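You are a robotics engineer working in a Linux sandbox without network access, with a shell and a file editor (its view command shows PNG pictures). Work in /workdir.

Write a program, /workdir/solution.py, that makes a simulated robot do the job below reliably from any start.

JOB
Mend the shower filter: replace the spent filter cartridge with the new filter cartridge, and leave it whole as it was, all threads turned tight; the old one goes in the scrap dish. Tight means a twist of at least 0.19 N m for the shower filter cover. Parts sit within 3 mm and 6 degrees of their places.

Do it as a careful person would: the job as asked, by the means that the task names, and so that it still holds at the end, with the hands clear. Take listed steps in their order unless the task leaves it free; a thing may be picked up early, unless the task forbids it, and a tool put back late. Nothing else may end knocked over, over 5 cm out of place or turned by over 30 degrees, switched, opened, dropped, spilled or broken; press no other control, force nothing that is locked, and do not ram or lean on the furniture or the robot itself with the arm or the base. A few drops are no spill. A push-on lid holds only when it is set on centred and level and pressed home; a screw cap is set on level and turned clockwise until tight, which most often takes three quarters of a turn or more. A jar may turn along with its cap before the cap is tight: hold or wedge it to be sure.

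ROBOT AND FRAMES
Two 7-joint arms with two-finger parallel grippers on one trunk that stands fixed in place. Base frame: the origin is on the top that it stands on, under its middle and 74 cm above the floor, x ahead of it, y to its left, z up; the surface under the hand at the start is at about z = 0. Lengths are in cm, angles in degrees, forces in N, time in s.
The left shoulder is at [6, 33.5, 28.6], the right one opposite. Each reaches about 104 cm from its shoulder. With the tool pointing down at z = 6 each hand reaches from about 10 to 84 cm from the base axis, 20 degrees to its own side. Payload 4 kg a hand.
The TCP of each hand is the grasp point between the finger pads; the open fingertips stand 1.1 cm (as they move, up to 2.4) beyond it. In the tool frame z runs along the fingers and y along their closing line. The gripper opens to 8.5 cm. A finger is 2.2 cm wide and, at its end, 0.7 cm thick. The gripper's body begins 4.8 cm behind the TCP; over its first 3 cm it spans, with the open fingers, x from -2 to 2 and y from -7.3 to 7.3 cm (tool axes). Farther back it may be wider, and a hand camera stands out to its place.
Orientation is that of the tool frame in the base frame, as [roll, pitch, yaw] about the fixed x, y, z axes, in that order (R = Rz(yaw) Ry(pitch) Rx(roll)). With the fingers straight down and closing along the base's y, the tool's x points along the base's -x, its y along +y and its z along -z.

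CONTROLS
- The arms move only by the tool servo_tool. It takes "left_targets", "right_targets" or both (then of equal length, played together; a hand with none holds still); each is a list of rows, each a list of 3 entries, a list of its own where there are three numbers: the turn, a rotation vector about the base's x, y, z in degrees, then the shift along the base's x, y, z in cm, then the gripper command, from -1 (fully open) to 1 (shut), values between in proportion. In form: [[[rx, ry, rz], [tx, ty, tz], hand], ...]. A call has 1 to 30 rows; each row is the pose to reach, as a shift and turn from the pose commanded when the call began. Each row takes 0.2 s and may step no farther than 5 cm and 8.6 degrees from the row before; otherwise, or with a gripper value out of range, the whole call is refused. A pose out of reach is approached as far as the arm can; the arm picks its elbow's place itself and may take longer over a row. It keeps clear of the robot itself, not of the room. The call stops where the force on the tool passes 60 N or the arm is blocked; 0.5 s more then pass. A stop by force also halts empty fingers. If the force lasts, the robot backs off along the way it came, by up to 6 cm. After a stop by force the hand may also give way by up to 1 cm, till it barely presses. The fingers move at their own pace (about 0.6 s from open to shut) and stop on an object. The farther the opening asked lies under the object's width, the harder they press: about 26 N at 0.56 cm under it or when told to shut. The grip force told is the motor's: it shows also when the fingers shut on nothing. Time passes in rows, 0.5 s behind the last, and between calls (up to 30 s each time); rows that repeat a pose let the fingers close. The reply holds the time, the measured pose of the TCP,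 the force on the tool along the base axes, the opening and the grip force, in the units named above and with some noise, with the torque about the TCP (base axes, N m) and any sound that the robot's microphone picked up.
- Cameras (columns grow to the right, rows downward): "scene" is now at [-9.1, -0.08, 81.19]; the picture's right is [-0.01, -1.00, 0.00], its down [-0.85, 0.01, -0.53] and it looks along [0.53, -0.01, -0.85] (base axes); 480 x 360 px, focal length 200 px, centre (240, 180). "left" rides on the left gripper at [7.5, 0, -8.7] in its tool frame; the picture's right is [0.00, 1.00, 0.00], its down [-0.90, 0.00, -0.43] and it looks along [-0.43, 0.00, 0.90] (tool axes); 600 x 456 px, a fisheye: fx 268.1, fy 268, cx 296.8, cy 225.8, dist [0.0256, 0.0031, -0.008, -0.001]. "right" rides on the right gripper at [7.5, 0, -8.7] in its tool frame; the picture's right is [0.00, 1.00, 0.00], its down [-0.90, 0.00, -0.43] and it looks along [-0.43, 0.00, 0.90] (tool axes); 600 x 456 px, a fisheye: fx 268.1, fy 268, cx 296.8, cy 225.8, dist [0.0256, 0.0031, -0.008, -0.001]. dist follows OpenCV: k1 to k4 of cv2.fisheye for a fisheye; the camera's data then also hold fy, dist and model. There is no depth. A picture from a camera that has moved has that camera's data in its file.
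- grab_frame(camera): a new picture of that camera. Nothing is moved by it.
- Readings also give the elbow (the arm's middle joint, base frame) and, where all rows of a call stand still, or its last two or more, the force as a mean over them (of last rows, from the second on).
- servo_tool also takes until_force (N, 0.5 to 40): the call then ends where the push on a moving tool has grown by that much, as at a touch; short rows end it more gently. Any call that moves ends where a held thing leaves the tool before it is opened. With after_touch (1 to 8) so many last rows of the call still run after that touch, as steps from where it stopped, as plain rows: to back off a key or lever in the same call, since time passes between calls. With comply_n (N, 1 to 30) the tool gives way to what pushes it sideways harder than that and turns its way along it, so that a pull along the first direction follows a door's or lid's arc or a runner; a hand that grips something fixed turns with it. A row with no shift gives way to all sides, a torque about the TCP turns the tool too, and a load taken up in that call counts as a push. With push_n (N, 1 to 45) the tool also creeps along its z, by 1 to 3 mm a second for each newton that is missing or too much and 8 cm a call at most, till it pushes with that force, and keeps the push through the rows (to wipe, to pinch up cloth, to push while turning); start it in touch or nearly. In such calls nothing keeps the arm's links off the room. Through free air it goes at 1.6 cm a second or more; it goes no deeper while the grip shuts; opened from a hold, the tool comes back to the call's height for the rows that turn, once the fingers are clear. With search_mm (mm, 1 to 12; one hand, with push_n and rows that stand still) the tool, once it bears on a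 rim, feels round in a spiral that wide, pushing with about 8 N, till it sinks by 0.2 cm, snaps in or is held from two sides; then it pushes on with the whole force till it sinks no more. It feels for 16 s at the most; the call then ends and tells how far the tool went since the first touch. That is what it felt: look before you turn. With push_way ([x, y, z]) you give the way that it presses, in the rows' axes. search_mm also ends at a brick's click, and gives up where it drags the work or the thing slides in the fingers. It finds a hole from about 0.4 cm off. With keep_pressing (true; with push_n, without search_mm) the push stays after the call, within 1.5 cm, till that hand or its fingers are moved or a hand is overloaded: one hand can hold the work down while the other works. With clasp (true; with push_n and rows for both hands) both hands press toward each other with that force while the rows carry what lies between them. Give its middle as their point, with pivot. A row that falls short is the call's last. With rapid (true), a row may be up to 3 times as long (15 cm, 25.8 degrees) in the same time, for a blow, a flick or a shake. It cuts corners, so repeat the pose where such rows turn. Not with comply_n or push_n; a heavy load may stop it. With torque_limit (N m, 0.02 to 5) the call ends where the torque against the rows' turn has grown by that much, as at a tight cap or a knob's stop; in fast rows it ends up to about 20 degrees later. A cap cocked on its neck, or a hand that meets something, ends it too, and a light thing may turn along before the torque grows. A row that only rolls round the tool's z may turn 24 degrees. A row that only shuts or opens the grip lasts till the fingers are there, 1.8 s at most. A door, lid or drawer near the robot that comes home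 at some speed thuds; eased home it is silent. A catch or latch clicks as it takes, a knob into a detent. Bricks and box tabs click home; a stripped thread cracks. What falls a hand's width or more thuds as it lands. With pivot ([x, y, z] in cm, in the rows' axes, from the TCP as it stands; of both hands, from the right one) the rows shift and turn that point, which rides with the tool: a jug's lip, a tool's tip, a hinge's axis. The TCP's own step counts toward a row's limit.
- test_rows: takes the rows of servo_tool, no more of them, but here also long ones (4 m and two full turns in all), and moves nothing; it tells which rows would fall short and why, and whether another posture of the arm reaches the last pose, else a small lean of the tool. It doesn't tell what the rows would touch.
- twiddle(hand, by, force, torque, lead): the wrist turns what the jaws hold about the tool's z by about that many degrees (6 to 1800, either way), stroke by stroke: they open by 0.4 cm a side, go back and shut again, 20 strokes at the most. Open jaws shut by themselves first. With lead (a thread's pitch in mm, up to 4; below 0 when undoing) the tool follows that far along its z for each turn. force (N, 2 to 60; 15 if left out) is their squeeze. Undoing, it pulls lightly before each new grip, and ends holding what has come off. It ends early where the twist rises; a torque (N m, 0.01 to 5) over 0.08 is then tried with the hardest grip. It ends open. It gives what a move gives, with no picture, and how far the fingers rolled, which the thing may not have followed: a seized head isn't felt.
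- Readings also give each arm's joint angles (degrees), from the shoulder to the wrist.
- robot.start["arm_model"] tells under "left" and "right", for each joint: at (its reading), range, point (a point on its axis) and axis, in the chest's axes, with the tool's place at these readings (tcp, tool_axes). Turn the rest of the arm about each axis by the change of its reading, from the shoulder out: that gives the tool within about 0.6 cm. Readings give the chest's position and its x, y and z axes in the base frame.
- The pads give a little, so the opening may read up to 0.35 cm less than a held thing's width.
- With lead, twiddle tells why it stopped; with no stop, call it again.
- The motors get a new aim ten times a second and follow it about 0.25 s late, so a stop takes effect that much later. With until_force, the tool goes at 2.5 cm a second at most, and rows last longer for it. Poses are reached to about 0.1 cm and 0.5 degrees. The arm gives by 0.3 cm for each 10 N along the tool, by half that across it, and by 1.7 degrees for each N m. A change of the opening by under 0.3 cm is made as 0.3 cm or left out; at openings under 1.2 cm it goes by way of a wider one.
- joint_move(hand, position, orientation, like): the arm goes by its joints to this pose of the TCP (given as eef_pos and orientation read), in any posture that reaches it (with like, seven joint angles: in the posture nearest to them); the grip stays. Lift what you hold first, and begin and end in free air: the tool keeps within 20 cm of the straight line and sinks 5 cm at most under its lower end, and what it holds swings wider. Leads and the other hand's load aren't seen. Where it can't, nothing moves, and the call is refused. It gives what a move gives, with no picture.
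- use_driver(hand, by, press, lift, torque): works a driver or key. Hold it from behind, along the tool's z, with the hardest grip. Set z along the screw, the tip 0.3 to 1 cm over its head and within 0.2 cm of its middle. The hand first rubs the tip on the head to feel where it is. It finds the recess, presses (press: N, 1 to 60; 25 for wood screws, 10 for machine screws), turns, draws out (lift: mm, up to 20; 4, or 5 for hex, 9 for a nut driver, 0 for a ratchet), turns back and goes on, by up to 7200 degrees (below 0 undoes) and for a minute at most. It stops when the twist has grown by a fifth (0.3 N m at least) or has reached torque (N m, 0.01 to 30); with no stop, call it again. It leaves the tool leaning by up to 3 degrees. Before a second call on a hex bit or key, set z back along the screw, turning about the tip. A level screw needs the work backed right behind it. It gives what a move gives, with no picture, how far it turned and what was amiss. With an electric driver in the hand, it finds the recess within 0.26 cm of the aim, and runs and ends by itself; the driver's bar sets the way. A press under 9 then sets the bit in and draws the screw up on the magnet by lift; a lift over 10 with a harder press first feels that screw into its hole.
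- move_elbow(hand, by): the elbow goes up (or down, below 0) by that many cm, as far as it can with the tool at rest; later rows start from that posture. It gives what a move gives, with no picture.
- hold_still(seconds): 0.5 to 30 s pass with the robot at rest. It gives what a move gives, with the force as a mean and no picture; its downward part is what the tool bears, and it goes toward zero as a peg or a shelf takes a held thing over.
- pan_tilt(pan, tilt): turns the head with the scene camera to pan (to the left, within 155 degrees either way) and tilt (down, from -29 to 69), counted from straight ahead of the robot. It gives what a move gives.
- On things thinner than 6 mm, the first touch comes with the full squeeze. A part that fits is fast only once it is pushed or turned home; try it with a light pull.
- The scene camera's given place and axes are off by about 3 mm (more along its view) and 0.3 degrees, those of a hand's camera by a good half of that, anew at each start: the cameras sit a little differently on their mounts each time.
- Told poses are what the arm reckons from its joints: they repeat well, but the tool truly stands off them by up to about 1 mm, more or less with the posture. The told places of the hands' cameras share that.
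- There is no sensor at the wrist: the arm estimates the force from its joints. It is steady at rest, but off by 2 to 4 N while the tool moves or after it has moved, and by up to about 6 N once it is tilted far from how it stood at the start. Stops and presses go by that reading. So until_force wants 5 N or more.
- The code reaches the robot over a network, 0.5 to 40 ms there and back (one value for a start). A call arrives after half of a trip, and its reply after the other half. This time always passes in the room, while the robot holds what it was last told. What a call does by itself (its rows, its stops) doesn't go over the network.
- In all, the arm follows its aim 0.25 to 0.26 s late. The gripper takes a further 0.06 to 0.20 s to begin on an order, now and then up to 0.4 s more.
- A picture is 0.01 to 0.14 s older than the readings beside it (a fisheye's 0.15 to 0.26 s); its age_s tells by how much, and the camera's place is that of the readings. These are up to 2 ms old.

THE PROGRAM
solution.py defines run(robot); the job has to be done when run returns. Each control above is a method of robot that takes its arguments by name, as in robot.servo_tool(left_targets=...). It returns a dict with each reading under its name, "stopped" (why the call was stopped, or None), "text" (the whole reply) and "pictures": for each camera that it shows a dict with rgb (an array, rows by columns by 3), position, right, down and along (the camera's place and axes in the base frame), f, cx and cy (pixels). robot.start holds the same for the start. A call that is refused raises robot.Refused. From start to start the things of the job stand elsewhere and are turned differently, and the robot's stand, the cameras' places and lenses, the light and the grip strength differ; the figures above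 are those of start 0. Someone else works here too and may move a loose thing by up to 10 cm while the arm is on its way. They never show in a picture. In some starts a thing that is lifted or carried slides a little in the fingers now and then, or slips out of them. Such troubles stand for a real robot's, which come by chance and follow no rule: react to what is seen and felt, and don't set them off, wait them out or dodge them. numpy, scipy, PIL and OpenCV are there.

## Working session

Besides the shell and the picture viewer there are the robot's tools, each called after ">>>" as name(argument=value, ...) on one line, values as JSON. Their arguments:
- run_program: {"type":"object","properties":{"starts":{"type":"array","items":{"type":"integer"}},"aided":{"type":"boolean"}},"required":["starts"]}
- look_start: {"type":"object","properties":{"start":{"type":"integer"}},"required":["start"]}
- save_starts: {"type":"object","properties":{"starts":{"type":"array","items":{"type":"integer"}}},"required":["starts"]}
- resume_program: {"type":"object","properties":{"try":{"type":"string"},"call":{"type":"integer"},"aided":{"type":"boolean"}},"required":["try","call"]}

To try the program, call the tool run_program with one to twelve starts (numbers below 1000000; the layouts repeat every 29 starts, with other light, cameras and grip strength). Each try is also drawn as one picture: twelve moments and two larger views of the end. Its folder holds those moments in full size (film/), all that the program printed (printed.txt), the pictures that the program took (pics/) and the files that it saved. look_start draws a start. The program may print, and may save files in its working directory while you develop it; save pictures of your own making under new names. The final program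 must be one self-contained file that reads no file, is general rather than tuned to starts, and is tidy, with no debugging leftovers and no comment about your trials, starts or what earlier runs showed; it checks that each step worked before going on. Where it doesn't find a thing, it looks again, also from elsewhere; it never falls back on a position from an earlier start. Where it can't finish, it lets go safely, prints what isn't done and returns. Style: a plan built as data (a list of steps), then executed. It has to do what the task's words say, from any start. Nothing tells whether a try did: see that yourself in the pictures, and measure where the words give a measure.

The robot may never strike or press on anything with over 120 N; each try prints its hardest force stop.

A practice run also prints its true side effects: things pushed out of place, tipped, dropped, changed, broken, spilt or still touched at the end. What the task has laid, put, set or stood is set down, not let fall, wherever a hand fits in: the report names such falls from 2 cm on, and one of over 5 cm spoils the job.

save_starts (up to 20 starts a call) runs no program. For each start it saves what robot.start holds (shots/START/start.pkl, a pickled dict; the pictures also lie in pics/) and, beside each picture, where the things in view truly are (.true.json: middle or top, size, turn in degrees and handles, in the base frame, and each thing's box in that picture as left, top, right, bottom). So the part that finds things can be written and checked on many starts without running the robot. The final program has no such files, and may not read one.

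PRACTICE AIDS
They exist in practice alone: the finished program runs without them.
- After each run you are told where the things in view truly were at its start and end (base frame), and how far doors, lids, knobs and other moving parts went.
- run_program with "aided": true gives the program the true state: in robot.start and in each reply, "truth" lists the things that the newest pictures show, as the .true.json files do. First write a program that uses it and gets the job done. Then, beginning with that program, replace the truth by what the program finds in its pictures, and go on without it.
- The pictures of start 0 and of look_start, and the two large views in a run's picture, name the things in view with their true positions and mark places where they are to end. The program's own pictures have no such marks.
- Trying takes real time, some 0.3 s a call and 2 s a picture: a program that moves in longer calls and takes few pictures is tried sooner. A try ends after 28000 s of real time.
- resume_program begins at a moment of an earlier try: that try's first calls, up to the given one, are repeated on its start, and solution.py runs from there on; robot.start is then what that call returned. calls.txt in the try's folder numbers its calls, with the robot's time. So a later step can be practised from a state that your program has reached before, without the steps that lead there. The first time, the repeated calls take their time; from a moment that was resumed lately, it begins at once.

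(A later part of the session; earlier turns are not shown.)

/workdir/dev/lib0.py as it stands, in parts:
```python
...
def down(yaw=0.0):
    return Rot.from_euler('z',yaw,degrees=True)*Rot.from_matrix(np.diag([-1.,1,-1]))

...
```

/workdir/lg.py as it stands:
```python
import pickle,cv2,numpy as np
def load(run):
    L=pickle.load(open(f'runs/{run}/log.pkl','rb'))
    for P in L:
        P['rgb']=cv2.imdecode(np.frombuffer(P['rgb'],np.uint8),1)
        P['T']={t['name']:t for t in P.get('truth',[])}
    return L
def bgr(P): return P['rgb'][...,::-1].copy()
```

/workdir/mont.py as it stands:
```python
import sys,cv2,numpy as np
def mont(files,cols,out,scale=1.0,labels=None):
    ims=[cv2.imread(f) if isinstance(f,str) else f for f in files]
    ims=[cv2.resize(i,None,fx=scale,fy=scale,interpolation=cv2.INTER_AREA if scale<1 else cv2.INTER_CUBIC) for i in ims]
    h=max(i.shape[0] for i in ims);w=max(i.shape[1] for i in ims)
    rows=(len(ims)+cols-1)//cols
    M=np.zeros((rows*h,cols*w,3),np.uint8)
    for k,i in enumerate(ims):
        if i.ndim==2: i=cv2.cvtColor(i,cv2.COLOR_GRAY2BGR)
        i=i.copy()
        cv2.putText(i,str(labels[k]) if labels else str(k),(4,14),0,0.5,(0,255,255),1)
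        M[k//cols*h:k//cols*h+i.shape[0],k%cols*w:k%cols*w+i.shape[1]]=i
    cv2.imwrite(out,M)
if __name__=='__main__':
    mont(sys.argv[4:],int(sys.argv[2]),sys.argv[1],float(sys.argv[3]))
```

```bash
cd /workdir; cut -c1-200 runs/023_start0/printed.txt
```

```text
      [('newidge', [55.9, -13.5, 11.8], 0), ('shobase', [55.9, -13.5, 4.8], 0)]
off [ 0.05 -0.02 -1.59]
==  new filter cartridge 0.4
      [('newidge', [56.2, -13.8, 11.0], 0), ('shobase', [55.9, -13.5, 4.8], 0)]
   foot 8.84 [ 0.4 -0.4  0.4] [0.04 0.01]
   foot 8.73 [-0.1 -0.7  1.4] [0.04 0.02]
   foot 8.73 [-1.  -1.2  5.1] [0.05 0.02]
   foot 8.73 [-1.9 -1.6  8.3] [0.07 0.03]
      [('newidge', [56.3, -13.8, 10.7], 0), ('shobase', [55.9, -13.5, 4.8], 0)]
      [('newidge', [56.2, -13.8, 11.3], 0), ('shobase', [55.9, -13.5, 4.8], 0)]
off [ 0.03 -0.04 -1.6 ]
==  new filter cartridge 0.3
      [('newidge', [56.2, -13.7, 11.0], 0), ('shobase', [55.9, -13.5, 4.8], 0)]
   foot 8.85 [ 0.1 -0.5  0.3] [-0.  0.]
   foot 8.67 [ 0.2 -0.1  0.3] [0.03 0.05]
   foot 8.6 [-0.6  1.2  3. ] [-0.  0.]
   foot 8.55 [-1.5  0.9  4.5] [-0.05  0.04]
   foot 8.5 [-3.4  1.7  6.7] [-0.08  0.06]
   foot 8.47 [-4.7  1.6  9.9] [-0.08  0.07]
      [('newidge', [56.1, -13.6, 10.4], 0), ('shobase', [55.9, -13.6, 4.8], 0)]
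   foot 8.39 [-7.1  0.5 17.6] []
   foot 7.51 [-3.7  0.3 11.5] []
   foot 6.97 [-4.9  0.5 13. ] []
   foot 6.78 [-8.1 -1.5 20.4] []
   foot 6.17 [-7.8 -1.1 20.3] []
   foot 5.39 [-8.2  0.2 16.9] []
   foot 4.71 [-8.7 -1.2 17.4] []
   foot 4.02 [-8.4 -0.8 15.7] []
   foot 3.41 [-7.9 -0.9 15.9] []
   foot 3.18 [-7.6  0.7 15.4] []
   foot 3.03 [-7.9 -0.4 15.6] []
   foot 2.73 [-6.8  0.3 14.9] []
   foot 2.54 [-7.1 -0.3 14.6] []
   foot 2.53 [-8.1  0.5 17.4] []
   foot 2.52 [-9.5 -0.1 21. ] []
   foot 2.49 [-10.3  -0.5  23.8] []
   foot 2.4 [-9.7 -0.8 24.9] []
   foot 2.3 [-10.1  -1.4  26.6] []
   foot 2.17 [-10.5  -1.2  27.8] []
   foot 2.17 [-12.5  -3.   32.7] []
      [('newidge', [56.1, -13.5, 4.7], 0), ('shobase', [56.0, -13.5, 4.8], 0)]
      [('newidge', [56.0, -13.6, 4.7], 0), ('shobase', [55.9, -13.6, 4.8], 0)]
      [('stereen', [56.0, -13.5, 12.3], 0), ('shobase', [55.9, -13.6, 4.8], 0)]
off [ 0.09  0.   -1.41]
==  steel sediment screen 0.4
      [('stereen', [56.2, -13.8, 9.4], 0), ('shobase', [55.9, -13.6, 4.8], 0)]
   foot 8.76 [ 0.  -0.2  0.5] [0.02 0.04]
   foot 8.67 [ 0.4 -0.5  0.7] [0.02 0.04]
   foot 8.6 [-0.6 -0.7  3.4] [0.02 0.11]
   foot 8.57 [-1.3 -0.3  5.5] [0.01 0.13]
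   foot 8.55 [-2.  -0.7  7.5] [-0.01  0.15]
   foot 8.49 [-3.4 -1.  10.5] [-0.04  0.18]
      [('stereen', [56.1, -13.7, 8.9], 0), ('shobase', [56.0, -13.6, 4.8], 0)]
   foot 8.32 [-5.1 -1.4 17.9] []
   foot 7.37 [-3.5  0.2 12.9] []
   foot 7.36 [-7.6 -1.3 23. ] []
   foot 7.27 [-7.1 -1.9 24.8] []
   foot 7.19 [-7.6 -2.  26.2] []
   foot 7.18 [-8.8 -2.2 29.4] []
      [('stereen', [56.2, -13.7, 8.5], 36), ('shobase', [56.0, -13.5, 4.8], 0)]
      [('stereen', [56.2, -13.7, 8.5], 36), ('shobase', [56.0, -13.5, 4.8], 0)]
      [('filseal', [55.9, -13.4, 11.7], 0), ('shobase', [56.0, -13.5, 4.8], 0)]
off [ 0.06  0.11 -2.01]
==  filter seal 0.4
      [('filseal', [56.3, -13.8, 9.4], 8), ('shobase', [56.0, -13.5, 4.8], 0)]
   foot 8.77 [0.5 0.1 0.4] [0.02 0.01]
   foot 8.66 [ 0.7 -0.1  0.2] [0.01 0.03]
   foot 8.5 [1.  0.  2.1] [0.03 0.02]
   foot 8.5 [0. 1. 5.] [0.03 0.02]
   foot 8.48 [-1.   0.7  8.1] [0.03 0.03]
      [('filseal', [56.3, -13.8, 9.0], 8), ('shobase', [56.0, -13.5, 4.8], 0)]
      [('filseal', [56.3, -13.9, 9.7], 8), ('shobase', [56.0, -13.5, 4.8], 0)]
off [ 0.03  0.01 -1.97]
==  filter seal 0.3
      [('filseal', [56.2, -13.7, 9.4], 8), ('shobase', [56.0, -13.5, 4.8], 0)]
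   foot 8.74 [-0.1  1.   0.4] [ 0.01 -0.01]
   foot 8.65 [-0.2  0.7  0.9] [-0.01  0.  ]
   foot 8.46 [0.1 1.5 2.5] [-0.  0.]
   foot 8.46 [-0.9  1.   5.9] [-0.  0.]
   foot 8.46 [-1.5  0.7  7.7] [-0.01 -0.01]
   foot 8.38 [-1.8  0.6  9.9] [0.05 0.01]
      [('filseal', [56.2, -13.6, 8.8], 8), ('shobase', [56.0, -13.5, 4.8], 0)]
   foot 8.37 [-3.1  0.  12.8] []
   foot 8.37 [-4.3 -0.5 16.1] []
   foot 8.36 [-5.4 -1.1 19.6] []
   foot 8.35 [-6.3 -0.3 22.7] []
   foot 8.3 [-7.4 -1.9 25.7] []
   foot 7.87 [-6.9 -0.7 22.8] []
   foot 7.86 [-7.   0.1 24.6] []
   foot 7.85 [-8.2 -0.3 27.9] []
   foot 7.84 [-9.3 -0.8 31.2] []
      [('filseal', [56.2, -13.6, 8.6], 25), ('shobase', [56.1, -13.5, 4.8], 0)]
      [('filseal', [56.2, -13.7, 8.6], 25), ('shobase', [56.0, -13.6, 4.8], 0)]
```

```bash
cd /workdir; python3 - <<'EOF'
from lg import *
from mont import mont
ims=[];lab=[]
for r in ('015_start0','015_start3','015_start5','015_start10','015_start22'):
    L=load(r)
    for t in ('cover_near','cover_left','seal_left','screen_near','screen_left','spent_near','new_near'):
        c=[P for P in L if P['tag']==t]
        if not c: ims.append(np.zeros((200,200,3),np.uint8)); lab.append(''); continue
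        y0=160 if 'near' in t else 110
        if t=='cover_near': y0=160
        ims.append(bgr(c[0])[y0:y0+200,197:397]); lab.append(r[9:]+t)
mont(ims,7,'v/a.png',1.35,lab)
EOF
```

```text
(no output)
```

View /workdir/v/a.png

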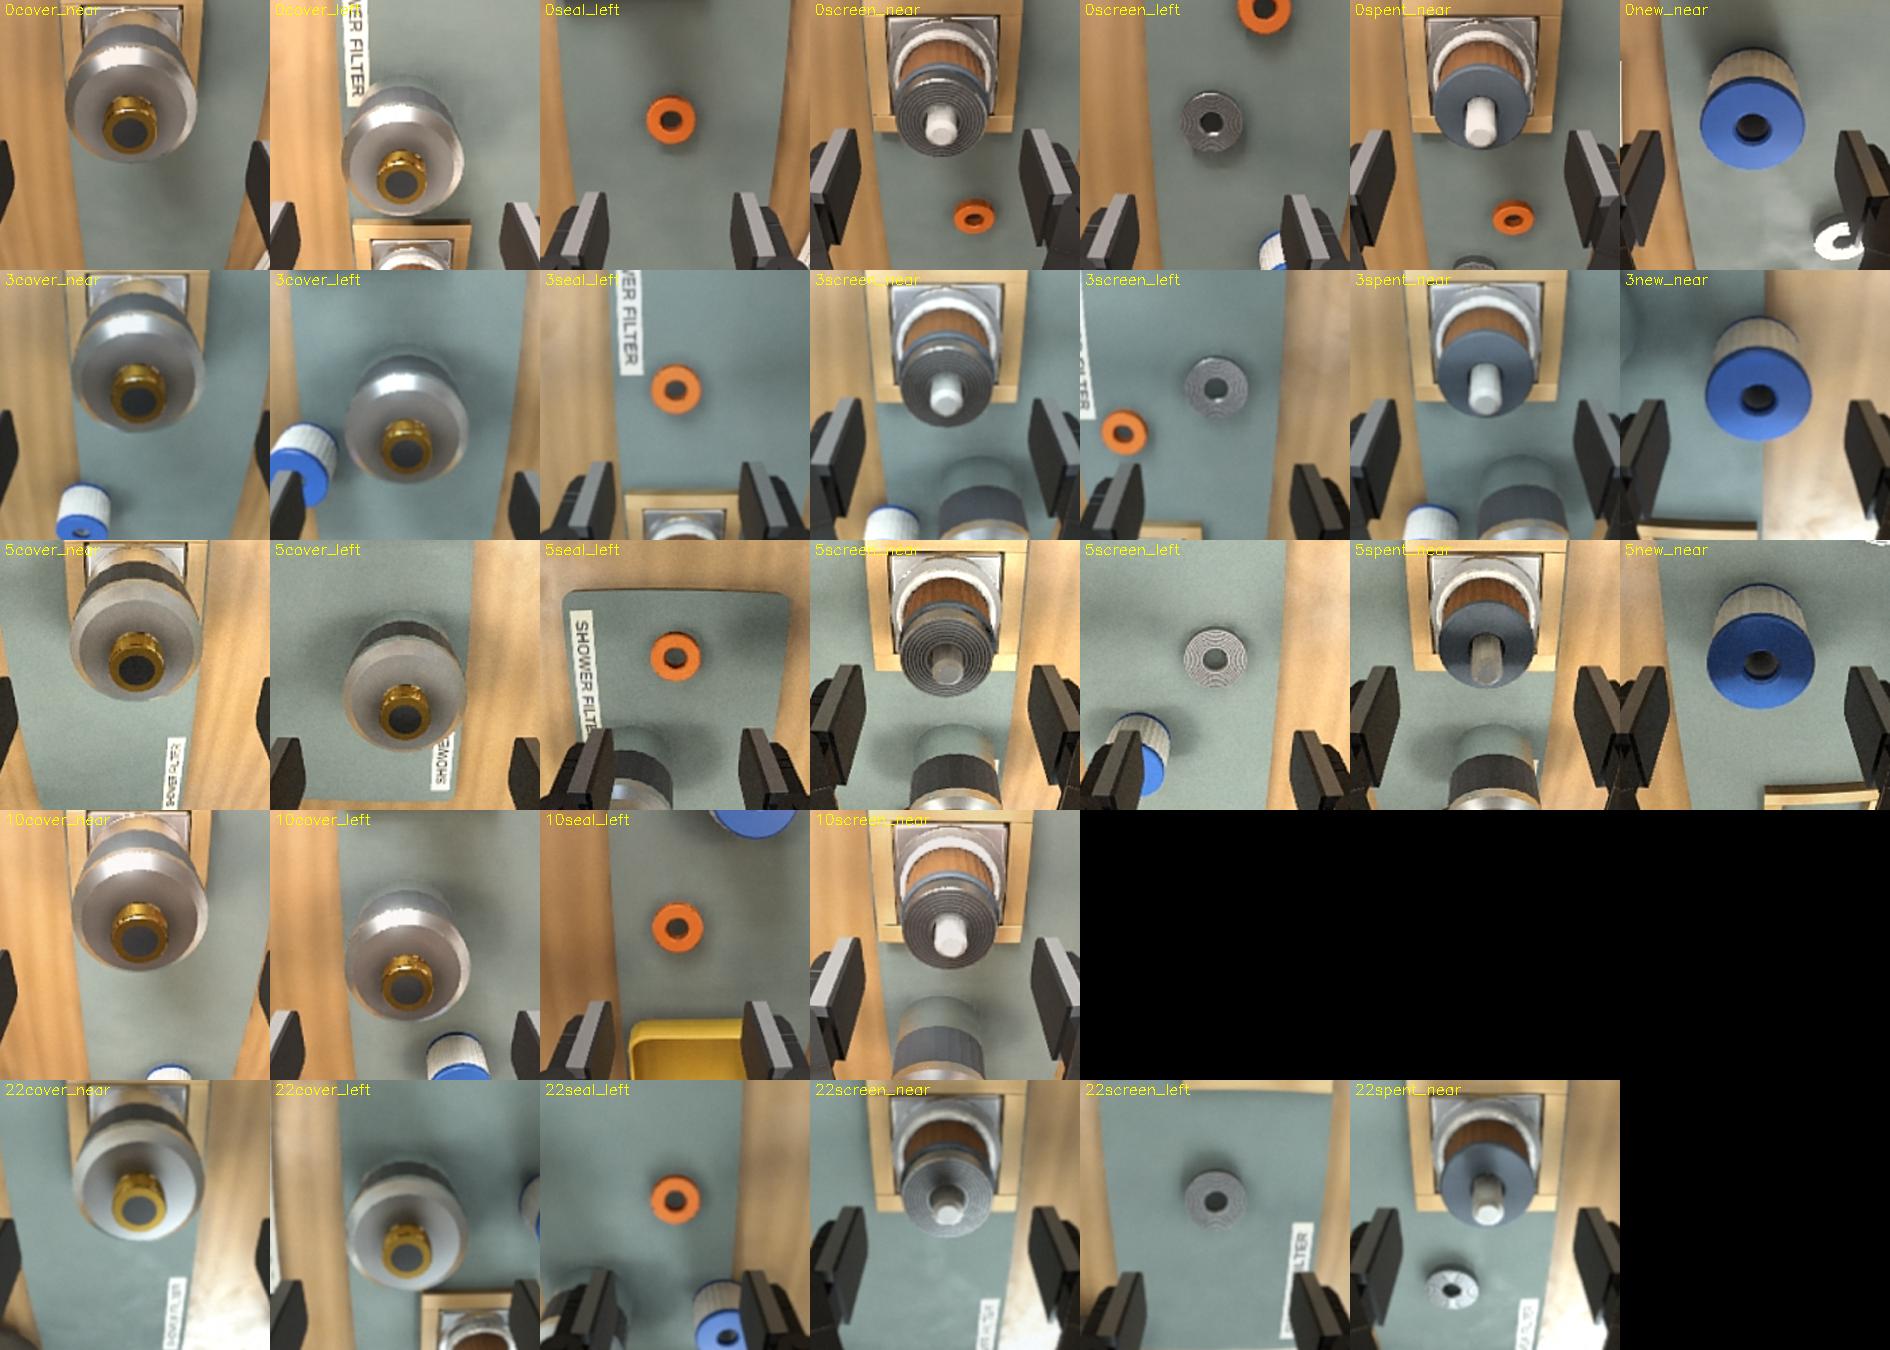

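```bash
cd /workdir; python3 - <<'EOF'
import pickle,numpy as np
d=pickle.load(open('shots/0/start.pkl','rb'))
print(d.keys()); m=d['arm_model']['right']
for k,v in m.items(): print(k,v)
print({k:v for k,v in d['pictures']['scene'].items() if k!='rgb'})
import scipy,cv2,sys;print(scipy.__version__,cv2.__version__,sys.version)
for s in range(0,40,4):
    d=pickle.load(open(f'shots/{s}/start.pkl','rb')); print(s,d['left_eef_pos'],d['right_eef_pos'],d['left_joint angles'][6],d['right_joint angles'][6],d['head pan, tilt'],d['pictures']['scene']['position'])
EOF
```

```text
dict_keys(['stopped', 'text', 'time', 'left_eef_pos', 'left_orientation', 'left_ft_force', 'left_ft_torque', 'left_finger_gap', 'left_gripper_force', 'left_joint angles', 'left_elbow', 'right_eef_pos', 'right_orientation', 'right_ft_force', 'right_ft_torque', 'right_finger_gap', 'right_gripper_force', 'right_joint angles', 'right_elbow', 'chest position', 'chest axes', 'head pan, tilt', 'pictures', 'arm_model'])
at [-47.88, 39.49, -85.81, 98.89, 40.17, 80.46, 135.3]
range [[-175.0, 175.0], [-126.0, 126.0], [-175.0, 175.0], [2.0, 145.0], [-175.0, 175.0], [-117.0, 117.0], [-175.0, 175.0]]
point [[6.0, -33.0, -12.83], [5.6, -33.36, 0.0], [14.1, -43.71, 16.24], [22.78, -53.24, 32.88], [37.13, -38.41, 29.84], [44.55, -31.07, 28.09], [44.58, -31.08, 11.34]]
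axis [[0.0, 0.0, 1.0], [0.7417, 0.6707, 0.0], [-0.4266, 0.4717, -0.7717], [-0.462, 0.6199, 0.6343], [-0.7023, -0.6924, 0.1652], [-0.7024, 0.7118, -0.0024], [-0.002, 0.0014, 1.0]]
slides [False, False, False, False, False, False, False]
tcp [44.61, -31.1, -2.86]
tool_axes [[-1.0, 0.0014, -0.002], [0.0014, 1.0, -0.0014], [0.002, -0.0014, -1.0]]
{'position': array([-9.100e+00, -8.000e-02,  8.119e+01]), 'right': array([-0.0119, -0.9999,  0.    ]), 'down': array([-0.847 ,  0.0101, -0.5315]), 'along': array([ 0.5315, -0.0063, -0.847 ]), 'f': 199.6, 'cx': 240.0, 'cy': 180.0, 'age_s': 0.025}
1.16.1 4.12.0 3.13.15 (main, Aug  5 2026, 12:25:43) [GCC 15.3.0]
0 [43.44, 15.13, 35.74] [44.6, -31.09, 25.72] 142.8 135.3 [-0.7, 57.9] [-9.100e+00 -8.000e-02  8.119e+01]
4 [43.55, 14.9, 31.3] [48.47, -24.64, 25.63] 142.2 134.8 [-0.8, 55.8] [-8.87 -0.1  81.44]
8 [45.77, 4.39, 36.23] [45.49, -37.19, 29.0] 141.4 -153.0 [5.1, 57.6] [-9.09  0.62 81.23]
12 [43.77, 13.94, 33.34] [46.99, -27.35, 27.86] 141.1 134.8 [8.3, 54.1] [-8.77  1.05 81.65]
16 [43.01, 45.55, 25.96] [37.42, 4.07, 29.37] -136.1 130.6 [13.5, 65.2] [-10.12   1.41  80.35]
20 [45.83, 3.63, 36.28] [45.61, -45.21, 29.76] 142.2 -145.6 [-2.4, 55.3] [-8.82 -0.31 81.51]
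24 [43.54, 14.82, 28.5] [45.79, -29.36, 29.94] 141.4 136.7 [20.3, 65.4] [-10.35   2.09  80.33]
28 [45.91, -2.75, 36.31] [39.25, -46.5, 35.51] 134.0 -152.9 [-13.2, 55.2] [-9.   -1.65 81.52]
32 [44.89, 9.98, 27.28] [53.76, -33.54, 25.69] 137.3 -149.3 [14.0, 54.8] [-8.98  1.74 81.56]
36 [44.83, 10.27, 30.98] [44.94, -30.59, 33.39] 140.9 144.4 [2.0, 57.6] [-9.07  0.24 81.22]
```

```bash
mkdir -p /workdir/src; cd /workdir; cat > src/a_base.py <<'EOF'
"""Replace the cartridge of the shower filter.

One hand, the worker, moves the parts. The other, the holder, keeps the loose
base down while a part is pulled off its post. Lengths are in cm, angles in
degrees and forces in N, in the robot's base frame unless said otherwise.
"""
from dataclasses import dataclass

import cv2
import numpy as np
from scipy.optimize import least_squares
from scipy.spatial.transform import Rotation

UP = np.array([0.0, 0.0, 1.0])

BOARD_LENGTH, BOARD_WIDTH, BOARD_TOP = 84.0, 14.0, 0.9
NEST_TOP, FLANGE_RADIUS, POST_TOP = 1.8, 2.9, 8.7
DISH_FLOOR, DISH_RIM = 1.3, 3.4
LEAFLET_FOOT, LEAFLET_HALF_WIDTH, LEAFLET_TOP = 8.5, 37.0, 27.0
THREAD_ANGLE, THREAD_RISE = 1080.0, 0.6


@dataclass(frozen=True)
class Part:
    """A round part: seat is the height of its foot in the filter, bite that of
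    the fingertips above its foot when it is gripped."""
    name: str
    radius: float
    height: float
    seat: float
    bite: float


COVER = Part("cover", 2.9, 8.2, 2.7, 2.7)
SEAL = Part("seal", 1.5, 0.9, 7.6, 0.15)
SCREEN = Part("sediment screen", 1.9, 0.9, 6.7, 0.15)
SPENT = Part("spent cartridge", 2.1, 4.0, 2.7, 1.3)
NEW = Part("new cartridge", 2.1, 4.0, 2.7, 1.3)


@dataclass
class Pose:
    """The middle of a part and the direction from its foot to its top."""
    centre: np.ndarray
    axis: np.ndarray

    @property
    def tilt(self):
        return np.degrees(np.arccos(min(1.0, abs(self.axis[2]))))


class Trouble(Exception):
    """A step did not work."""


class Dropped(Trouble):
    """The part has left the fingers."""


def wrap(angle):
    return (angle + 180.0) % 360.0 - 180.0


def norm(vector):
    return np.linalg.norm(vector, axis=-1)


def unit(vector):
    return vector / np.maximum(norm(vector), 1e-9)[..., None]


def level(angle):
    """The horizontal unit vector at this bearing."""
    angle = np.radians(angle)
    return np.stack([np.cos(angle), np.sin(angle), 0 * angle], -1)


def bearing(vector):
    return np.degrees(np.arctan2(vector[..., 1], vector[..., 0]))


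def at_height(point, z):
    return np.array([point[0], point[1], z], float)


def upright(part, point, foot):
    return Pose(at_height(point, foot + part.height / 2), UP)


def across(axis):
    """Two unit vectors at right angles to the axis and to each other."""
    first = unit(np.cross(axis, [0.6, 0.7, 0.39]))
    return first, np.cross(axis, first)


def rim_points(part, pose):
    """Points round both ends of a part."""
    first, second = across(pose.axis)
    circle = level(np.arange(0, 360, 30.0))[:, :2] @ np.array([first, second]) * part.radius
    return np.vstack([pose.centre + circle + end * part.height / 2 * pose.axis for end in (-1, 1)])
EOF
cat > src/b_hand.py <<'EOF'


# ---------------------------------------------------------------- the hands

def stance(position, heading, lean=(0.0, 0.0)):
    """A tool pose: the TCP, the bearing of the camera's side with the fingers
    down (not wrapped, so it also tells how the wrist is wound), and a lean
    about the base's x and y."""
    return np.array([*position, heading, *lean[:2]], float)


def turn_of(stances):
    zero = np.zeros_like(stances[..., 3])
    lean = Rotation.from_rotvec(np.stack([stances[..., 4], stances[..., 5], zero], -1), degrees=True)
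    return lean * Rotation.from_euler("xz", np.stack([zero + 180, stances[..., 3]], -1), degrees=True)


def lean_to(direction, angle):
    """The lean that tips the wrist toward a horizontal direction."""
    return angle * np.cross(UP, direction)


def tip_reach(gap):
    """How far the fingertips stand beyond the TCP."""
    return 1.1 + 5.715 * (np.sqrt(1 - (gap / 11.43 - 0.103) ** 2) - 0.768)


def hand_outline(gap):
    """Balls (x, y, z, radius; tool frame) round the hand, its camera and the camera's view."""
    tip, side = tip_reach(gap), gap / 2
    finger = np.array([(0.7, side + 0.4, tip - 0.4, 0.4), (-0.7, side + 0.4, tip - 0.4, 0.4),
                       (0, side + 0.8, tip - 2.4, 1.2), (0, side + 1.8, tip - 4.6, 1.7),
                       (0, 5.3, -6.6, 2.0), (0, 2.0, -6.8, 2.0)])
    body = [(0, 0, -12, 4.2), (0, 0, -18, 5), (0, 0, -24, 5), (0, 0, -31, 5),
            (7.5, 0, -10, 2.5), (4.5, 0, -4.5, 0.8)]
    return np.vstack([finger, finger * [1, -1, 1, 1], body])


class Hand:
    """One arm. It keeps the stance last commanded, since rows count from that."""
    WRIST = 31.0

    def __init__(self, robot, side, readings):
        self.robot, self.side, self.readings = robot, side, readings
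        model = robot.start["arm_model"][side]
        self.shoulder = np.add(robot.start["chest position"], model["point"][1])
        self.opening = self.gap
        self.aim = stance(self.position, self.radial(self.position) + self.read("joint angles")[6])
        self.sync()

    def read(self, name):
        return np.array(self.readings[f"{self.side}_{name}"], float)

    @property
    def position(self):
        return self.read("eef_pos")

    @property
    def turn(self):
        return Rotation.from_euler("xyz", self.read("orientation"), degrees=True)

    @property
    def gap(self):
        return float(self.read("finger_gap"))

    def radial(self, point):
        return bearing(point - self.shoulder)

    def sync(self):
        """Take the measured pose as the commanded one."""
        back = -self.turn.apply(UP)
        lean = lean_to(unit(back * [1, 1, 0]), np.degrees(np.arccos(min(1.0, back[2]))))
        ahead = (Rotation.from_rotvec(-lean, degrees=True) * self.turn).apply([1, 0, 0])
        self.aim = stance(self.position, self.aim[3] + wrap(bearing(ahead) - self.aim[3]), lean)

    def rows(self, stances):
        turns = (turn_of(stances) * turn_of(self.aim).inv()).as_rotvec(degrees=True)
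        grip = float(np.clip(1 - self.opening / 4.25, -1, 1))
        return [[turn.tolist(), (q[:3] - self.aim[:3]).tolist(), grip] for turn, q in zip(turns, stances)]

    def line(self, corners, step, spin):
        """Stances at even steps from the present aim through the corners."""
        corners = np.vstack([self.aim, corners])
        change = np.diff(corners, axis=0)
        effort = np.maximum(norm(change[:, :3]) / step, (abs(change[:, 3]) + norm(change[:, 4:])) / spin)
        marks = np.r_[0, np.cumsum(effort + 1e-6)]
        stops = np.linspace(0, marks[-1], int(np.ceil(marks[-1])) + 1)[1:]
        return np.stack([np.interp(stops, marks, column) for column in corners.T], -1)

    def go(self, corners, step=4.0, spin=8.0, rest=1, pressing=False, **options):
        """Move through the stances; False if the hand was stopped or fell short."""
        path = self.line(corners, step, spin)
        path = np.vstack([path] + [path[-1]] * rest)
        for part in np.array_split(path, -(-len(path) // 30)):
            reply = self.robot.servo_tool(**{f"{self.side}_targets": self.rows(part)}, **options)
            self.readings.update(reply)
            before, self.aim = self.aim, part[-1].copy()
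            lag = norm(self.position - self.aim[:3])
            twist = np.degrees((self.turn * turn_of(self.aim).inv()).magnitude())
            if reply["stopped"] or (not pressing and (lag > 0.7 or twist > 5)):
                if abs(self.aim[3] - before[3]) > 90:
                    self.aim[3] = self.radial(self.position) + self.read("joint angles")[6]
                self.sync()
                return False
        return True

    def reach(self, corners, **options):
        if not self.go(corners, **options):
            raise Trouble(f"the {self.side} hand did not get where it was sent")

    def shifted(self, shift, roll=0.0):
        return self.aim + stance(shift, roll)

    def at(self, z):
        return np.r_[self.aim[:2], z, self.aim[3:]]

    def settle(self, target, **options):
        """Reach the stance and take out what friction leaves of the error."""
        self.reach(target, **options)
        for _ in range(2):
            error = target[:3] - self.position
            if norm(error[:2]) < 0.05 and abs(error[2]) < 0.08:
                return
            self.reach(self.shifted(0.8 * error))

    def grip(self, opening):
        self.opening = opening
        self.go(self.aim, rest=0, pressing=True)

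    def feel_down(self, lowest, expected):
        """Sink until something bears the hand; False if nothing does. A stop
        above the expected height is tried again, as the force reading drifts."""
        for _ in range(6):
            if self.go(self.at(lowest), step=0.35, rest=0, until_force=5):
                return False
            touch = self.position[2]
            if touch < expected + 0.25:
                return True
            self.go(self.at(touch - 0.4), pressing=True)
            if self.position[2] > touch - 0.13:
                self.go(self.at(touch), pressing=True)
                return True
        return True

    def can_reach(self, corners):
        rows = self.rows(self.line(corners, 15.0, 45.0))
        reply = self.robot.test_rows(**{f"{self.side}_targets": rows})
        return "fall short" not in reply["text"]

    def strain(self, stances):
        """A cost that grows as stances near the limits of the arm's reach and the wrist's roll."""
        wrist = stances[..., :3] - self.WRIST * turn_of(stances).apply(UP)
        span = norm(wrist - self.shoulder)
        roll = abs(stances[..., 3] - self.radial(wrist))
        return np.maximum(0, 29 - span) + np.maximum(0, span - 68.5) + np.maximum(0, roll - 135) / 10

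    def unwound(self, heading, point):
        """The heading that points the same way with the wrist wound least."""
        radial = self.radial(point)
        return radial + wrap(heading - radial)

    def lean_for(self, position):
        """The least lean with which the hand reaches a position from above."""
        outward = unit((position - self.shoulder) * [1, 1, 0])
        for angle in sorted(np.arange(-30.0, 31.0), key=abs):
            wrist = position + self.WRIST * (np.sin(np.radians(angle)) * outward + np.cos(np.radians(angle)) * UP)
            if 27.5 < norm(wrist - self.shoulder) < 70.5:
                return lean_to(outward, angle)
        return np.zeros(3)
EOF
cat > src/d_room.py <<'EOF'


# ---------------------------------------------------------------- the bench

class Bench:
    """Where the things are, and how much room they leave for a hand."""

    def __init__(self, middle, direction, post, dish):
        self.middle, self.direction = middle, direction
        self.along, self.sideways = level(direction), level(direction + 90)
        self.post, self.dish = post, dish
        self.stack = [SPENT, SCREEN, SEAL, COVER]
        self.loose = {}

    def on_board(self, points, margin=0.0):
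        offset = points - self.middle
        return ((abs(offset @ self.along) < BOARD_LENGTH / 2 + margin)
                & (abs(offset @ self.sideways) < BOARD_WIDTH / 2 + margin))

    def floor(self, point):
        """The height of what a part at this place stands on."""
        offset = point - self.dish
        if abs(offset @ self.along) < 5.2 and abs(offset @ self.sideways) < 4.2:
            return DISH_FLOOR
        return BOARD_TOP if self.on_board(point) else 0.0

    def obstacles(self, ignore):
        """Upright cylinders (middle, radius, top) round the things."""
        top = COVER.seat + COVER.height if COVER in self.stack else POST_TOP
        things = [(self.post, 5.2, NEST_TOP), (self.post, FLANGE_RADIUS, 3.5),
                  (self.post, max([0.6] + [part.radius for part in self.stack]), top)]
        things += [(self.dish + side * self.along, 5.2, DISH_RIM) for side in (-1.2, 1.2)]
        for part, pose in self.loose.items():
            if part is not ignore:
                points = rim_points(part, pose)
                things.append((pose.centre, norm((points - pose.centre)[:, :2]).max(), points[:, 2].max()))
        return things

    def headroom(self, stances, balls, margin, ignore=None):
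        """How far each stance could sink before one of the balls (tool frame),
        widened by the margin, meets something."""
        points = stances[:, None, :3] + np.einsum("nij,kj->nki", turn_of(stances).as_matrix(), balls[:, :3])
        reach = balls[:, 3] + margin
        offset = points - self.middle
        leaflet = np.clip(2 * (offset @ self.sideways + reach - LEAFLET_FOOT), 0, LEAFLET_TOP)
        ground = np.maximum(leaflet * (abs(offset @ self.along) < LEAFLET_HALF_WIDTH + reach),
                            BOARD_TOP * self.on_board(points, reach))
        for middle, radius, top in self.obstacles(ignore):
            ground = np.maximum(ground, top * (norm((points - middle)[..., :2]) < radius + reach))
        return (points[..., 2] - balls[:, 3] - ground).min(axis=1)

    def crowding(self, stances, gap, ignore=None, balls=slice(None)):
        """A cost that grows as the hand comes near things."""
        outline = hand_outline(gap)[balls]
        return sum(weight * (self.headroom(stances, outline, margin, ignore) < 0)
                   for margin, weight in ((0.0, 8), (0.6, 4), (1.3, 2), (2.0, 1), (3.0, 0.4)))
EOF
cat > src/e_job.py <<'EOF'


# ---------------------------------------------------------------- the job

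class Job:
    HIGH = 36.0
    HOLD_LEAN = 65.0
    STROKE = 285.0

    def __init__(self, robot):
        self.robot = robot
        readings = dict(robot.start)
        self.hands = [Hand(robot, side, readings) for side in ("left", "right")]
        self.worker, self.holder = self.hands
        self.eyes = Eyes(robot)
        self.bench = None
        self.held = None
        self.in_hand = None

    # ---- moving about

    def look(self):
        return self.eyes.look(self.worker)

    def check_grip(self):
        if self.held and self.worker.gap < 2 * self.held.radius - 0.6:
            part, self.held = self.held, None
            self.bench.loose[part] = upright(part, self.worker.position, self.bench.floor(self.worker.position))
            raise Dropped(f"the {part.name} slipped out of the fingers")

    def carry(self, corners, **options):
        """Move the worker, minding what it holds."""
        arrived = self.worker.go(corners, **options)
        self.check_grip()
        if not arrived:
            raise Trouble("the working hand did not get where it was sent")

    def travel(self, target, rest=1):
        """Take the worker to a stance, no higher than the things on the way demand."""
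        hand = self.worker
        balls = hand_outline(hand.gap if self.held else max(hand.gap, hand.opening))
        if self.held:
            points = rim_points(self.held, self.in_hand)
            balls = np.vstack([balls, np.c_[points, np.full(len(points), 0.5)]])
        path = np.vstack([hand.aim, hand.line(target, 1.5, 10.0)])
        needed = path[:, 2] - self.bench.headroom(path, balls, 2.0) + 1.8
        needed = np.maximum(needed, min(hand.aim[2], target[2]))
        path[:, 2] = np.minimum(np.maximum.accumulate(needed), np.maximum.accumulate(needed[::-1])[::-1])
        path[:, 2] = np.maximum(path[:, 2], np.linspace(hand.aim[2], target[2], len(path)) if not self.held else 0)
        self.carry(np.vstack([path, target]), step=2.5 if self.held else 4.0, rest=rest)

    def best(self, stances, gap, ignore=None):
        """Of the stances, the one with most room that is least strained."""
        hand = self.worker
        cost = (self.bench.crowding(stances, gap, ignore) + 3 * hand.strain(stances)
                + abs(stances[:, 3] - hand.aim[3]) / 400)
        return stances[np.argmin(cost)]

    def headings(self, point):
        return self.worker.unwound(self.bench.direction + np.arange(0, 360, 15.0), point)

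    def above(self, point, z, heading=None):
        hand, position = self.worker, at_height(point, z)
        if heading is None:
            heading = hand.aim[3] + hand.radial(position) - hand.radial(hand.aim[:3])
            heading = np.clip(heading, hand.radial(position) - 135, hand.radial(position) + 135)
        return stance(position, heading, hand.lean_for(position))

    def stand_by(self, hand):
        """Lift a hand and move it out to its own side."""
        place = np.array([30.0, np.sign(hand.shoulder[1]) * 58.0, self.HIGH + 2])
        wound = np.clip(hand.read("joint angles")[6], -135, 135)
        hand.reach([hand.at(max(hand.aim[2], self.HIGH)), stance(place, hand.radial(place) + wound)], rest=0)

    def raise_elbow(self, hand):
        hand.readings.update(self.robot.move_elbow(hand=hand.side, by=20))

    # ---- finding things

    def survey(self):
        self.bench = self.eyes.find_bench(self)
        bench = self.bench

        def awkwardness(hand):
            post, dish = (norm((point - hand.shoulder)[:2]) for point in (bench.post, bench.dish))
            return 3 * max(0, 33 - post) + 3 * max(0, post - 62) + max(0, 26 - dish) + max(0, dish - 66) + post / 50

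        self.worker, self.holder = sorted(self.hands, key=awkwardness)
        hand = self.worker
        self.stand_by(self.holder)
        hand.opening = 8.5
        hand.reach(hand.at(self.HIGH), rest=0)
        hand.reach(stance(hand.aim[:3], hand.radial(hand.aim[:3])), spin=23, rest=0)
        self.raise_elbow(hand)
        hand.reach(self.above(bench.post, self.HIGH), rest=0)
        self.calibrate()
        self.find(NEW)

    def calibrate(self):
        """Look at the cover from several sides, to learn where it is and how the camera sits."""
        hand, bench = self.worker, self.bench
        radial, views = hand.radial(bench.post), []
        for z, roll, back in ((24, 0, 3), (15, 0, 7), (14.5, 0, 0), (14.5, 120, 0), (14.5, -120, 0)):
            target = self.above(bench.post - back * level(radial), z, radial + roll)
            hand.reach(target, spin=23 if roll else 8, rest=2)
            view = self.look()
            pose = self.eyes.find_on_post(view, COVER, bench.post, 1.0 if views else 5.0)
            if pose:
                views.append((view, pose))
                bench.post = at_height(pose.centre, 0)
        if len(views) < 3:
            raise Trouble("the cover was not found")
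        bench.post = at_height(self.eyes.calibrate(views), 0)

    def find(self, part):
        """Look for a loose part from high up: where it was, then all along the bench."""
        bench = self.bench
        guess = bench.loose[part].centre if part in bench.loose else (bench.post + bench.dish) / 2
        for place in (guess, bench.post, bench.middle, bench.dish):
            self.travel(self.above(place, 22.0), rest=2)
            pose = self.eyes.find_loose(self.look(), part, bench, guess, 40.0)
            if pose:
                bench.loose[part] = pose
                return
        raise Trouble(f"the {part.name} was not found")

    def see_post(self, view):
        """Update the post's place from whatever is topmost on it."""
        top = self.bench.stack[-1] if self.bench.stack else None
        pose = self.eyes.find_on_post(view, top, self.bench.post, 1.0)
        if pose is None:
            raise Trouble(f"the {top.name if top else 'post'} is not where it should be")
        self.bench.post = at_height(pose.centre, 0)

    def see_held(self, view):
        self.check_grip()
        self.in_hand = self.eyes.find_held(view, self.held, self.in_hand) or self.in_hand

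    # ---- taking and leaving parts

    def close_on(self, part, pose):
        hand = self.worker
        hand.grip(0.0)
        if abs(hand.gap - 2 * part.radius + 0.08) > 0.3:
            hand.grip(min(8.5, 2 * part.radius + 2))
            hand.go(hand.shifted(4 * UP))
            raise Trouble(f"the fingers did not close on the {part.name}")
        back = hand.turn.inv()
        self.held = part
        self.in_hand = Pose(back.apply(pose.centre - hand.position) * [1, 0, 1], unit(back.apply(pose.axis) * [1, 0, 1]))

    def let_go(self):
        self.worker.grip(min(8.5, 2 * self.held.radius + 1.5))
        self.held = None

    @staticmethod
    def grip_height(part):
        """Of the TCP over the middle of an upright part."""
        return part.bite + tip_reach(2 * part.radius) - part.height / 2

    def grasps(self, part, pose):
        """Stances in which the fingers can take a part by its round side."""
        toward = unit(pose.axis * [1, 1, 0])
        lean = lean_to(toward, pose.tilt) if pose.tilt > 3 else self.worker.lean_for(pose.centre + 2 * UP)
        position = pose.centre + self.grip_height(part) * pose.axis
        return np.array([stance(position, heading, lean) for heading in self.headings(position)])

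    def pick_up(self, part):
        """Take a loose part, looking again on the way down."""
        hand, bench = self.worker, self.bench
        hand.opening = min(8.5, 2 * part.radius + 2.4)
        for _ in range(6):
            pose = bench.loose[part]
            grasp = self.best(self.grasps(part, pose), hand.opening, part)
            back = -turn_of(grasp).apply(UP)
            self.travel(grasp + stance((part.height - part.bite + 3.0) * back, 0), rest=2)
            seen = self.eyes.find_loose(self.look(), part, bench, pose.centre, 2.5)
            if seen is None:
                self.find(part)
                continue
            bench.loose[part] = seen
            if norm(seen.centre - pose.centre) < 0.7:
                break
        else:
            raise Trouble(f"the {part.name} could not be found for sure")
        grasps = self.grasps(part, seen)
        grasp = grasps[np.argmin(abs(grasps[:, 3] - grasp[3]))]
        hand.reach(grasp + stance(1.0 * back, 0), step=1.5, rest=0)
        hand.settle(grasp, step=0.5)
        self.close_on(part, seen)
        del bench.loose[part]
        self.carry(hand.shifted(2.5 * UP), step=1.5, rest=2)
        self.see_held(self.look())

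    def holding_stance(self, point, foot, heading):
        """The stance that holds the part upright with its foot at this height."""
        pitch = np.degrees(np.arctan2(self.in_hand.axis[0], -self.in_hand.axis[2]))
        centre = upright(self.held, point, foot).centre
        lean = lean_to(level(heading), -pitch) if abs(pitch) > 2.5 else self.worker.lean_for(centre + 2 * UP)
        pose = stance(centre, heading, lean)
        return pose - stance(turn_of(pose).apply(self.in_hand.centre), 0)

    def set_down(self, point, heading):
        """Stand the held part at a place, let go and see that it stands there."""
        hand, part, bench = self.worker, self.held, self.bench
        floor = bench.floor(point)
        target = self.holding_stance(point, floor, heading)
        self.travel(target + stance(2.5 * UP, 0))
        touched = hand.feel_down(target[2] - 1.5, target[2])
        self.check_grip()
        if not touched or hand.position[2] > target[2] + 2.2:
            self.carry(hand.shifted(2.5 * UP))
            raise Trouble(f"the {part.name} found no footing")
        self.let_go()
        bench.loose[part] = upright(part, point, floor)
        back = -hand.turn.apply(UP)
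        hand.reach(hand.shifted((part.height - part.bite + 3.0) * back), rest=2)
        seen = self.eyes.find_loose(self.look(), part, bench, bench.loose[part].centre, 3.0)
        if seen is None:
            self.find(part)
        else:
            bench.loose[part] = seen

    def free_spot(self):
        """The best place and heading for putting the held part aside."""
        bench, hand, part = self.bench, self.worker, self.held
        spots = np.array([bench.middle + u * bench.along + v * bench.sideways
                          for u in np.arange(-38, 38.1, 1.5) for v in (-3.6, -1.8, 0, 1.8, 3.6)])
        wanted = [(bench.post, 11.5, 2), (bench.dish, 11.5, 2), (np.zeros(3), 20, 3), (self.holder.shoulder, 22, 3)]
        wanted += [(pose.centre, 12 if COVER in (part, other) else 8, 1) for other, pose in bench.loose.items()]
        cost = norm(spots - hand.aim[:3]) / 15
        for point, distance, weight in wanted:
            cost += weight * np.maximum(0, distance - norm((spots - point)[:, :2])) ** 1.5
        span = norm((spots - hand.shoulder)[:, :2])
        cost += 3 * np.maximum(0, 28.5 - span) + 3 * np.maximum(0, span - 68)
        if part is COVER and bench.stack:
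            side = level(self.hold_stances()[0, 3] + 180)
            offset = spots - bench.post
            cost += 2 * (offset @ side > 0) * np.maximum(0, 12 - abs(np.cross(offset, side)[:, 2]))
        choices = []
        for index in np.argsort(cost)[:25]:
            headings = self.headings(spots[index])
            stances = np.array([self.holding_stance(spots[index], BOARD_TOP, heading) for heading in headings])
            room = (bench.crowding(stances, min(8.5, 2 * part.radius + 2.4)) + 3 * hand.strain(stances)
                    + abs(headings - hand.aim[3]) / 400)
            choices.append((cost[index] + room.min(), index, headings[np.argmin(room)]))
        _, index, heading = min(choices)
        return spots[index], heading

    def put_aside(self, part):
        if self.held is part:
            self.set_down(*self.free_spot())
        else:
            self.find(part)

    def discard(self, part):
        bench = self.bench
        if self.held is not part:
            self.find(part)
            if bench.floor(bench.loose[part].centre) == DISH_FLOOR:
                return
            self.pick_up(part)
        stances = np.array([self.holding_stance(bench.dish, 4.0, heading) for heading in self.headings(bench.dish)])
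        target = self.best(stances, 6.0)
        for _ in range(3):
            self.travel(self.holding_stance(bench.dish - 6 * level(target[3]), 8.0, target[3]), rest=2)
            seen = self.eyes.find_dish(self.look(), bench)
            if seen is not None:
                bench.dish = seen
                break
        self.set_down(bench.dish, target[3])
        if bench.floor(bench.loose[part].centre) != DISH_FLOOR:
            raise Trouble(f"the {part.name} is not in the dish")

    # ---- the cover's thread

    def stroke(self, angle, lift=0.0, **options):
        """Wind the open hand back, grip the cover and turn it along its thread."""
        hand = self.worker
        start = hand.radial(hand.aim[:3]) - angle / 2
        hand.reach(stance(hand.aim[:3], start), spin=23, rest=0)
        hand.grip(0.0)
        rise = angle * THREAD_RISE / THREAD_ANGLE + lift
        return hand.go(hand.shifted(rise * UP, angle), spin=23, rest=0, pressing=True, **options)

    def unscrew(self, part):
        hand, bench = self.worker, self.bench
        pose = upright(part, bench.post, part.seat)
        hand.opening = 8.5
        hand.settle(stance(pose.centre + self.grip_height(part) * UP, hand.aim[3]), step=1.5)
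        for last in (False, False, False, True):
            self.stroke(self.STROKE, 0.3 * last)
            if not last:
                hand.grip(7.0)
        self.close_on(part, Pose(hand.position - self.grip_height(part) * UP, UP))
        bench.stack.remove(part)
        self.lift_off()
        self.carry(hand.shifted(-6 * level(hand.aim[3])), step=2, rest=2)
        view = self.look()
        self.see_held(view)
        self.see_post(view)

    def lift_off(self):
        foot = self.worker.aim[2] - self.in_hand.centre[2] - self.held.height / 2
        self.carry(self.worker.shifted((POST_TOP + 2.2 - foot) * UP), step=1.5, rest=2)

    def tighten(self, part):
        hand = self.worker
        for k in range(5):
            self.stroke(-self.STROKE)
            show(hand, 'tighten')
            hand.grip(7.0)
            show(hand, '   open')
            self.look()
        hand.grip(8.5)
        hand.reach(hand.at(15.0), rest=2)
        self.see_post(self.look())

    # ---- pulling parts off the post

    def hold_stances(self):
        """Stances in which the holder can take the base by its flange, best first."""
        hand, bench = self.holder, self.bench
        stances = []
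        for angle in np.arange(0, 360, 5.0):
            side = level(angle)
            heading = hand.unwound(angle + 180, bench.post + 29 * side)
            stances.append(stance(at_height(bench.post + 0.7 * side, 3.9), heading, lean_to(side, self.HOLD_LEAN)))
        stances = np.array(stances)
        side = level(stances[:, 3] + 180)
        wrist = stances[:, :3] - hand.WRIST * turn_of(stances).apply(UP)
        span = norm(wrist - hand.shoulder)
        drawn_back = stances + np.c_[8 * side + 3.7 * UP, np.zeros((len(side), 3))]
        body = np.r_[4, 5, 10:17]
        cost = (bench.crowding(stances, 8.0, balls=body) + bench.crowding(drawn_back, 8.0, balls=body)
                + np.maximum(0, 33 - span) + np.maximum(0, span - 63) + np.maximum(0, 26 - norm(wrist[:, :2]))
                + np.maximum(0, 32 - norm(wrist - self.worker.shoulder))
                + abs(stances[:, 3] - hand.radial(wrist)) / 100
                + np.maximum(0, abs(self.worker.unwound(stances[:, 3], bench.post)
                                    - self.worker.radial(bench.post)) - 150) / 10)
        return stances[np.argsort(cost)]

    def hold_base(self, target):
        hand = self.holder
        back = -turn_of(target).apply(UP)
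        near = target + stance(8 * back, 0)
        hand.opening = 8.0
        hand.reach(np.r_[near[:2], self.HIGH, near[3:]], rest=0)
        self.raise_elbow(hand)
        hand.reach(near, rest=0)
        hand.settle(target, step=1.5)
        hand.grip(0.0)
        show(hand, 'hold')
        if abs(hand.gap - 2 * FLANGE_RADIUS) > 0.35:
            raise Trouble("the holding hand did not get the base")

    def release_base(self, target):
        hand = self.holder
        hand.go(target, pressing=True, rest=0)
        hand.grip(8.0)
        hand.reach(target + stance(-8 * turn_of(target).apply(UP), 0), rest=0)
        self.stand_by(hand)

    def pull(self, distance, rest_height):
        """Draw the gripped part upward while the holder bears down on the base."""
        steps = int(np.ceil(distance / 0.8))
        for _ in range(steps):
            self.carry(self.worker.shifted(distance / steps * UP), step=0.4, rest=0, pressing=True)
            lifted = self.holder.position[2] - rest_height
            print('   pull', self.worker.position, self.worker.read('ft_force'), 'holder', round(lifted, 2), self.holder.read('ft_force'))
            if lifted > 0.15:
                self.holder.go(self.holder.at(max(self.holder.aim[2] - lifted - 0.2, rest_height - 2.2)), pressing=True)

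    def pull_off(self, part):
        hand, bench = self.worker, self.bench
        heading = hand.unwound(self.hold_stances()[0, 3], bench.post)
        hand.opening = 2 * part.radius + 1.8
        self.travel(self.above(bench.post, 14.0, heading), rest=2)
        self.see_post(self.look())
        hold = self.hold_stances()[0]
        hand.reach(self.above(bench.post, 20.0, hand.unwound(hold[3], bench.post)), rest=0)
        try:
            self.hold_base(hold)
            rest_height = self.holder.position[2]
            self.holder.go(self.holder.shifted(-0.9 * UP), step=0.3, pressing=True)
            hand.reach(hand.at(13.5), rest=2)
            self.see_post(self.look())
            pose = upright(part, bench.post, part.seat)
            z = pose.centre[2] + self.grip_height(part)
            shallow = max(0.0, 7.6 - z)
            hand.settle(stance(at_height(bench.post, z + shallow), hand.aim[3]), step=1.0)
            self.close_on(part, pose)
            if shallow:
                self.pull(2.0, rest_height)
                self.let_go()
                pose.centre[2] = hand.position[2] - self.in_hand.centre[2]
                hand.reach(hand.at(pose.centre[2] + self.grip_height(part)), step=1.0)
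                self.close_on(part, pose)
            self.pull(POST_TOP + 0.8 - (pose.centre[2] - part.height / 2), rest_height)
            bench.stack.remove(part)
            self.lift_off()
            self.see_held(self.look())
        finally:
            self.release_base(hold)

    # ---- putting parts on the post

    def fit(self, part):
        hand, bench = self.worker, self.bench
        if self.held is not part:
            self.pick_up(part)
        stances = np.array([self.holding_stance(bench.post, part.seat, h) for h in self.headings(bench.post)])
        stances[:, 2] = np.maximum(stances[:, 2], 12.0)
        heading = self.best(stances, 7.0)[3]
        self.travel(self.holding_stance(bench.post - 5 * level(heading), POST_TOP + 2.3, heading), rest=2)
        view = self.look()
        self.see_held(view)
        self.see_post(view)
        self.carry(self.holding_stance(bench.post, POST_TOP + 2.0, heading), step=2, rest=2)
        self.see_held(self.look())
        hand.settle(self.holding_stance(bench.post, POST_TOP + 0.6, heading), step=1.0)
        self.look()
        seated = self.holding_stance(bench.post, part.seat + THREAD_RISE * (part is COVER), heading)[2]
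        touched = hand.feel_down(seated - 0.3, seated)
        self.check_grip()
        show(hand, 'fit %s touched %s short %.2f' % (part.name, touched, hand.position[2] - seated))
        self.look()
        if part in (NEW, SEAL):
            for _ in range(14):
                if hand.position[2] < seated + 0.12 or hand.position[2] - hand.aim[2] > 1.5:
                    break
                hand.go(hand.at(max(hand.aim[2] - 0.7, min(seated - 0.5, hand.aim[2] - 0.3))), step=0.35, rest=0, pressing=True)
                print('   push', round(hand.position[2] - seated, 2), round(hand.position[2] - hand.aim[2], 2), hand.read('ft_force'))
            hand.go(hand.at(hand.position[2]), pressing=True, rest=0)
        if part is COVER:
            hand.go(hand.shifted(-0.03 * UP, -20), pressing=True, rest=0)
        self.let_go()
        bench.stack.append(part)
        if part is not COVER:
            hand.reach(hand.at(13.5), rest=2)
            self.see_post(self.look())
            self.press_home(part)

    def press_home(self, part):
        hand = self.worker
        hand.opening = 2.0
        level_top = part.seat + part.height + tip_reach(2.0)
        hand.settle(stance(at_height(self.bench.post, POST_TOP + tip_reach(2.0) + 0.8), hand.aim[3]))
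        hand.feel_down(level_top - 0.5, level_top)
        print('   home touch', round(hand.position[2] - level_top, 2))
        hand.go(hand.at(level_top - 1.2), step=0.3, pressing=True)
        print('   home', round(hand.position[2] - level_top, 2), hand.read('ft_force'))
        hand.go(hand.at(level_top + 0.2), pressing=True, rest=0)
        hand.reach(hand.at(13.5), rest=2)
        self.look()

    def withdraw(self):
        self.worker.reach(self.worker.at(26.0), rest=2)
        self.look()


PLAN = [
    ("find the filter, the new cartridge and the dish", Job.survey, ()),
    ("unscrew the cover", Job.unscrew, (COVER,)),
    ("put the cover aside", Job.put_aside, (COVER,)),
    ("pull the seal off", Job.pull_off, (SEAL,)),
    ("put the seal aside", Job.put_aside, (SEAL,)),
    ("take the screen off", Job.pull_off, (SCREEN,)),
    ("put the screen aside", Job.put_aside, (SCREEN,)),
    ("pull the spent cartridge off", Job.pull_off, (SPENT,)),
    ("lay the spent cartridge in the dish", Job.discard, (SPENT,)),
    ("fit the new cartridge", Job.fit, (NEW,)),
    ("put the screen back", Job.fit, (SCREEN,)),
    ("put the seal back", Job.fit, (SEAL,)),
    ("set the cover on", Job.fit, (COVER,)),
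    ("screw the cover tight", Job.tighten, (COVER,)),
    ("take the hands away", Job.withdraw, ()),
]
EOF
cat > dev/aid_eyes.py <<'EOF'


import pickle, sys
np.set_printoptions(suppress=True, precision=2)
NAMES={COVER:'shower filter cover',SEAL:'filter seal',SCREEN:'steel sediment screen',SPENT:'spent filter cartridge',NEW:'new filter cartridge'}
LOG=[]; T={}; JOB=[]
def show(h,tag):
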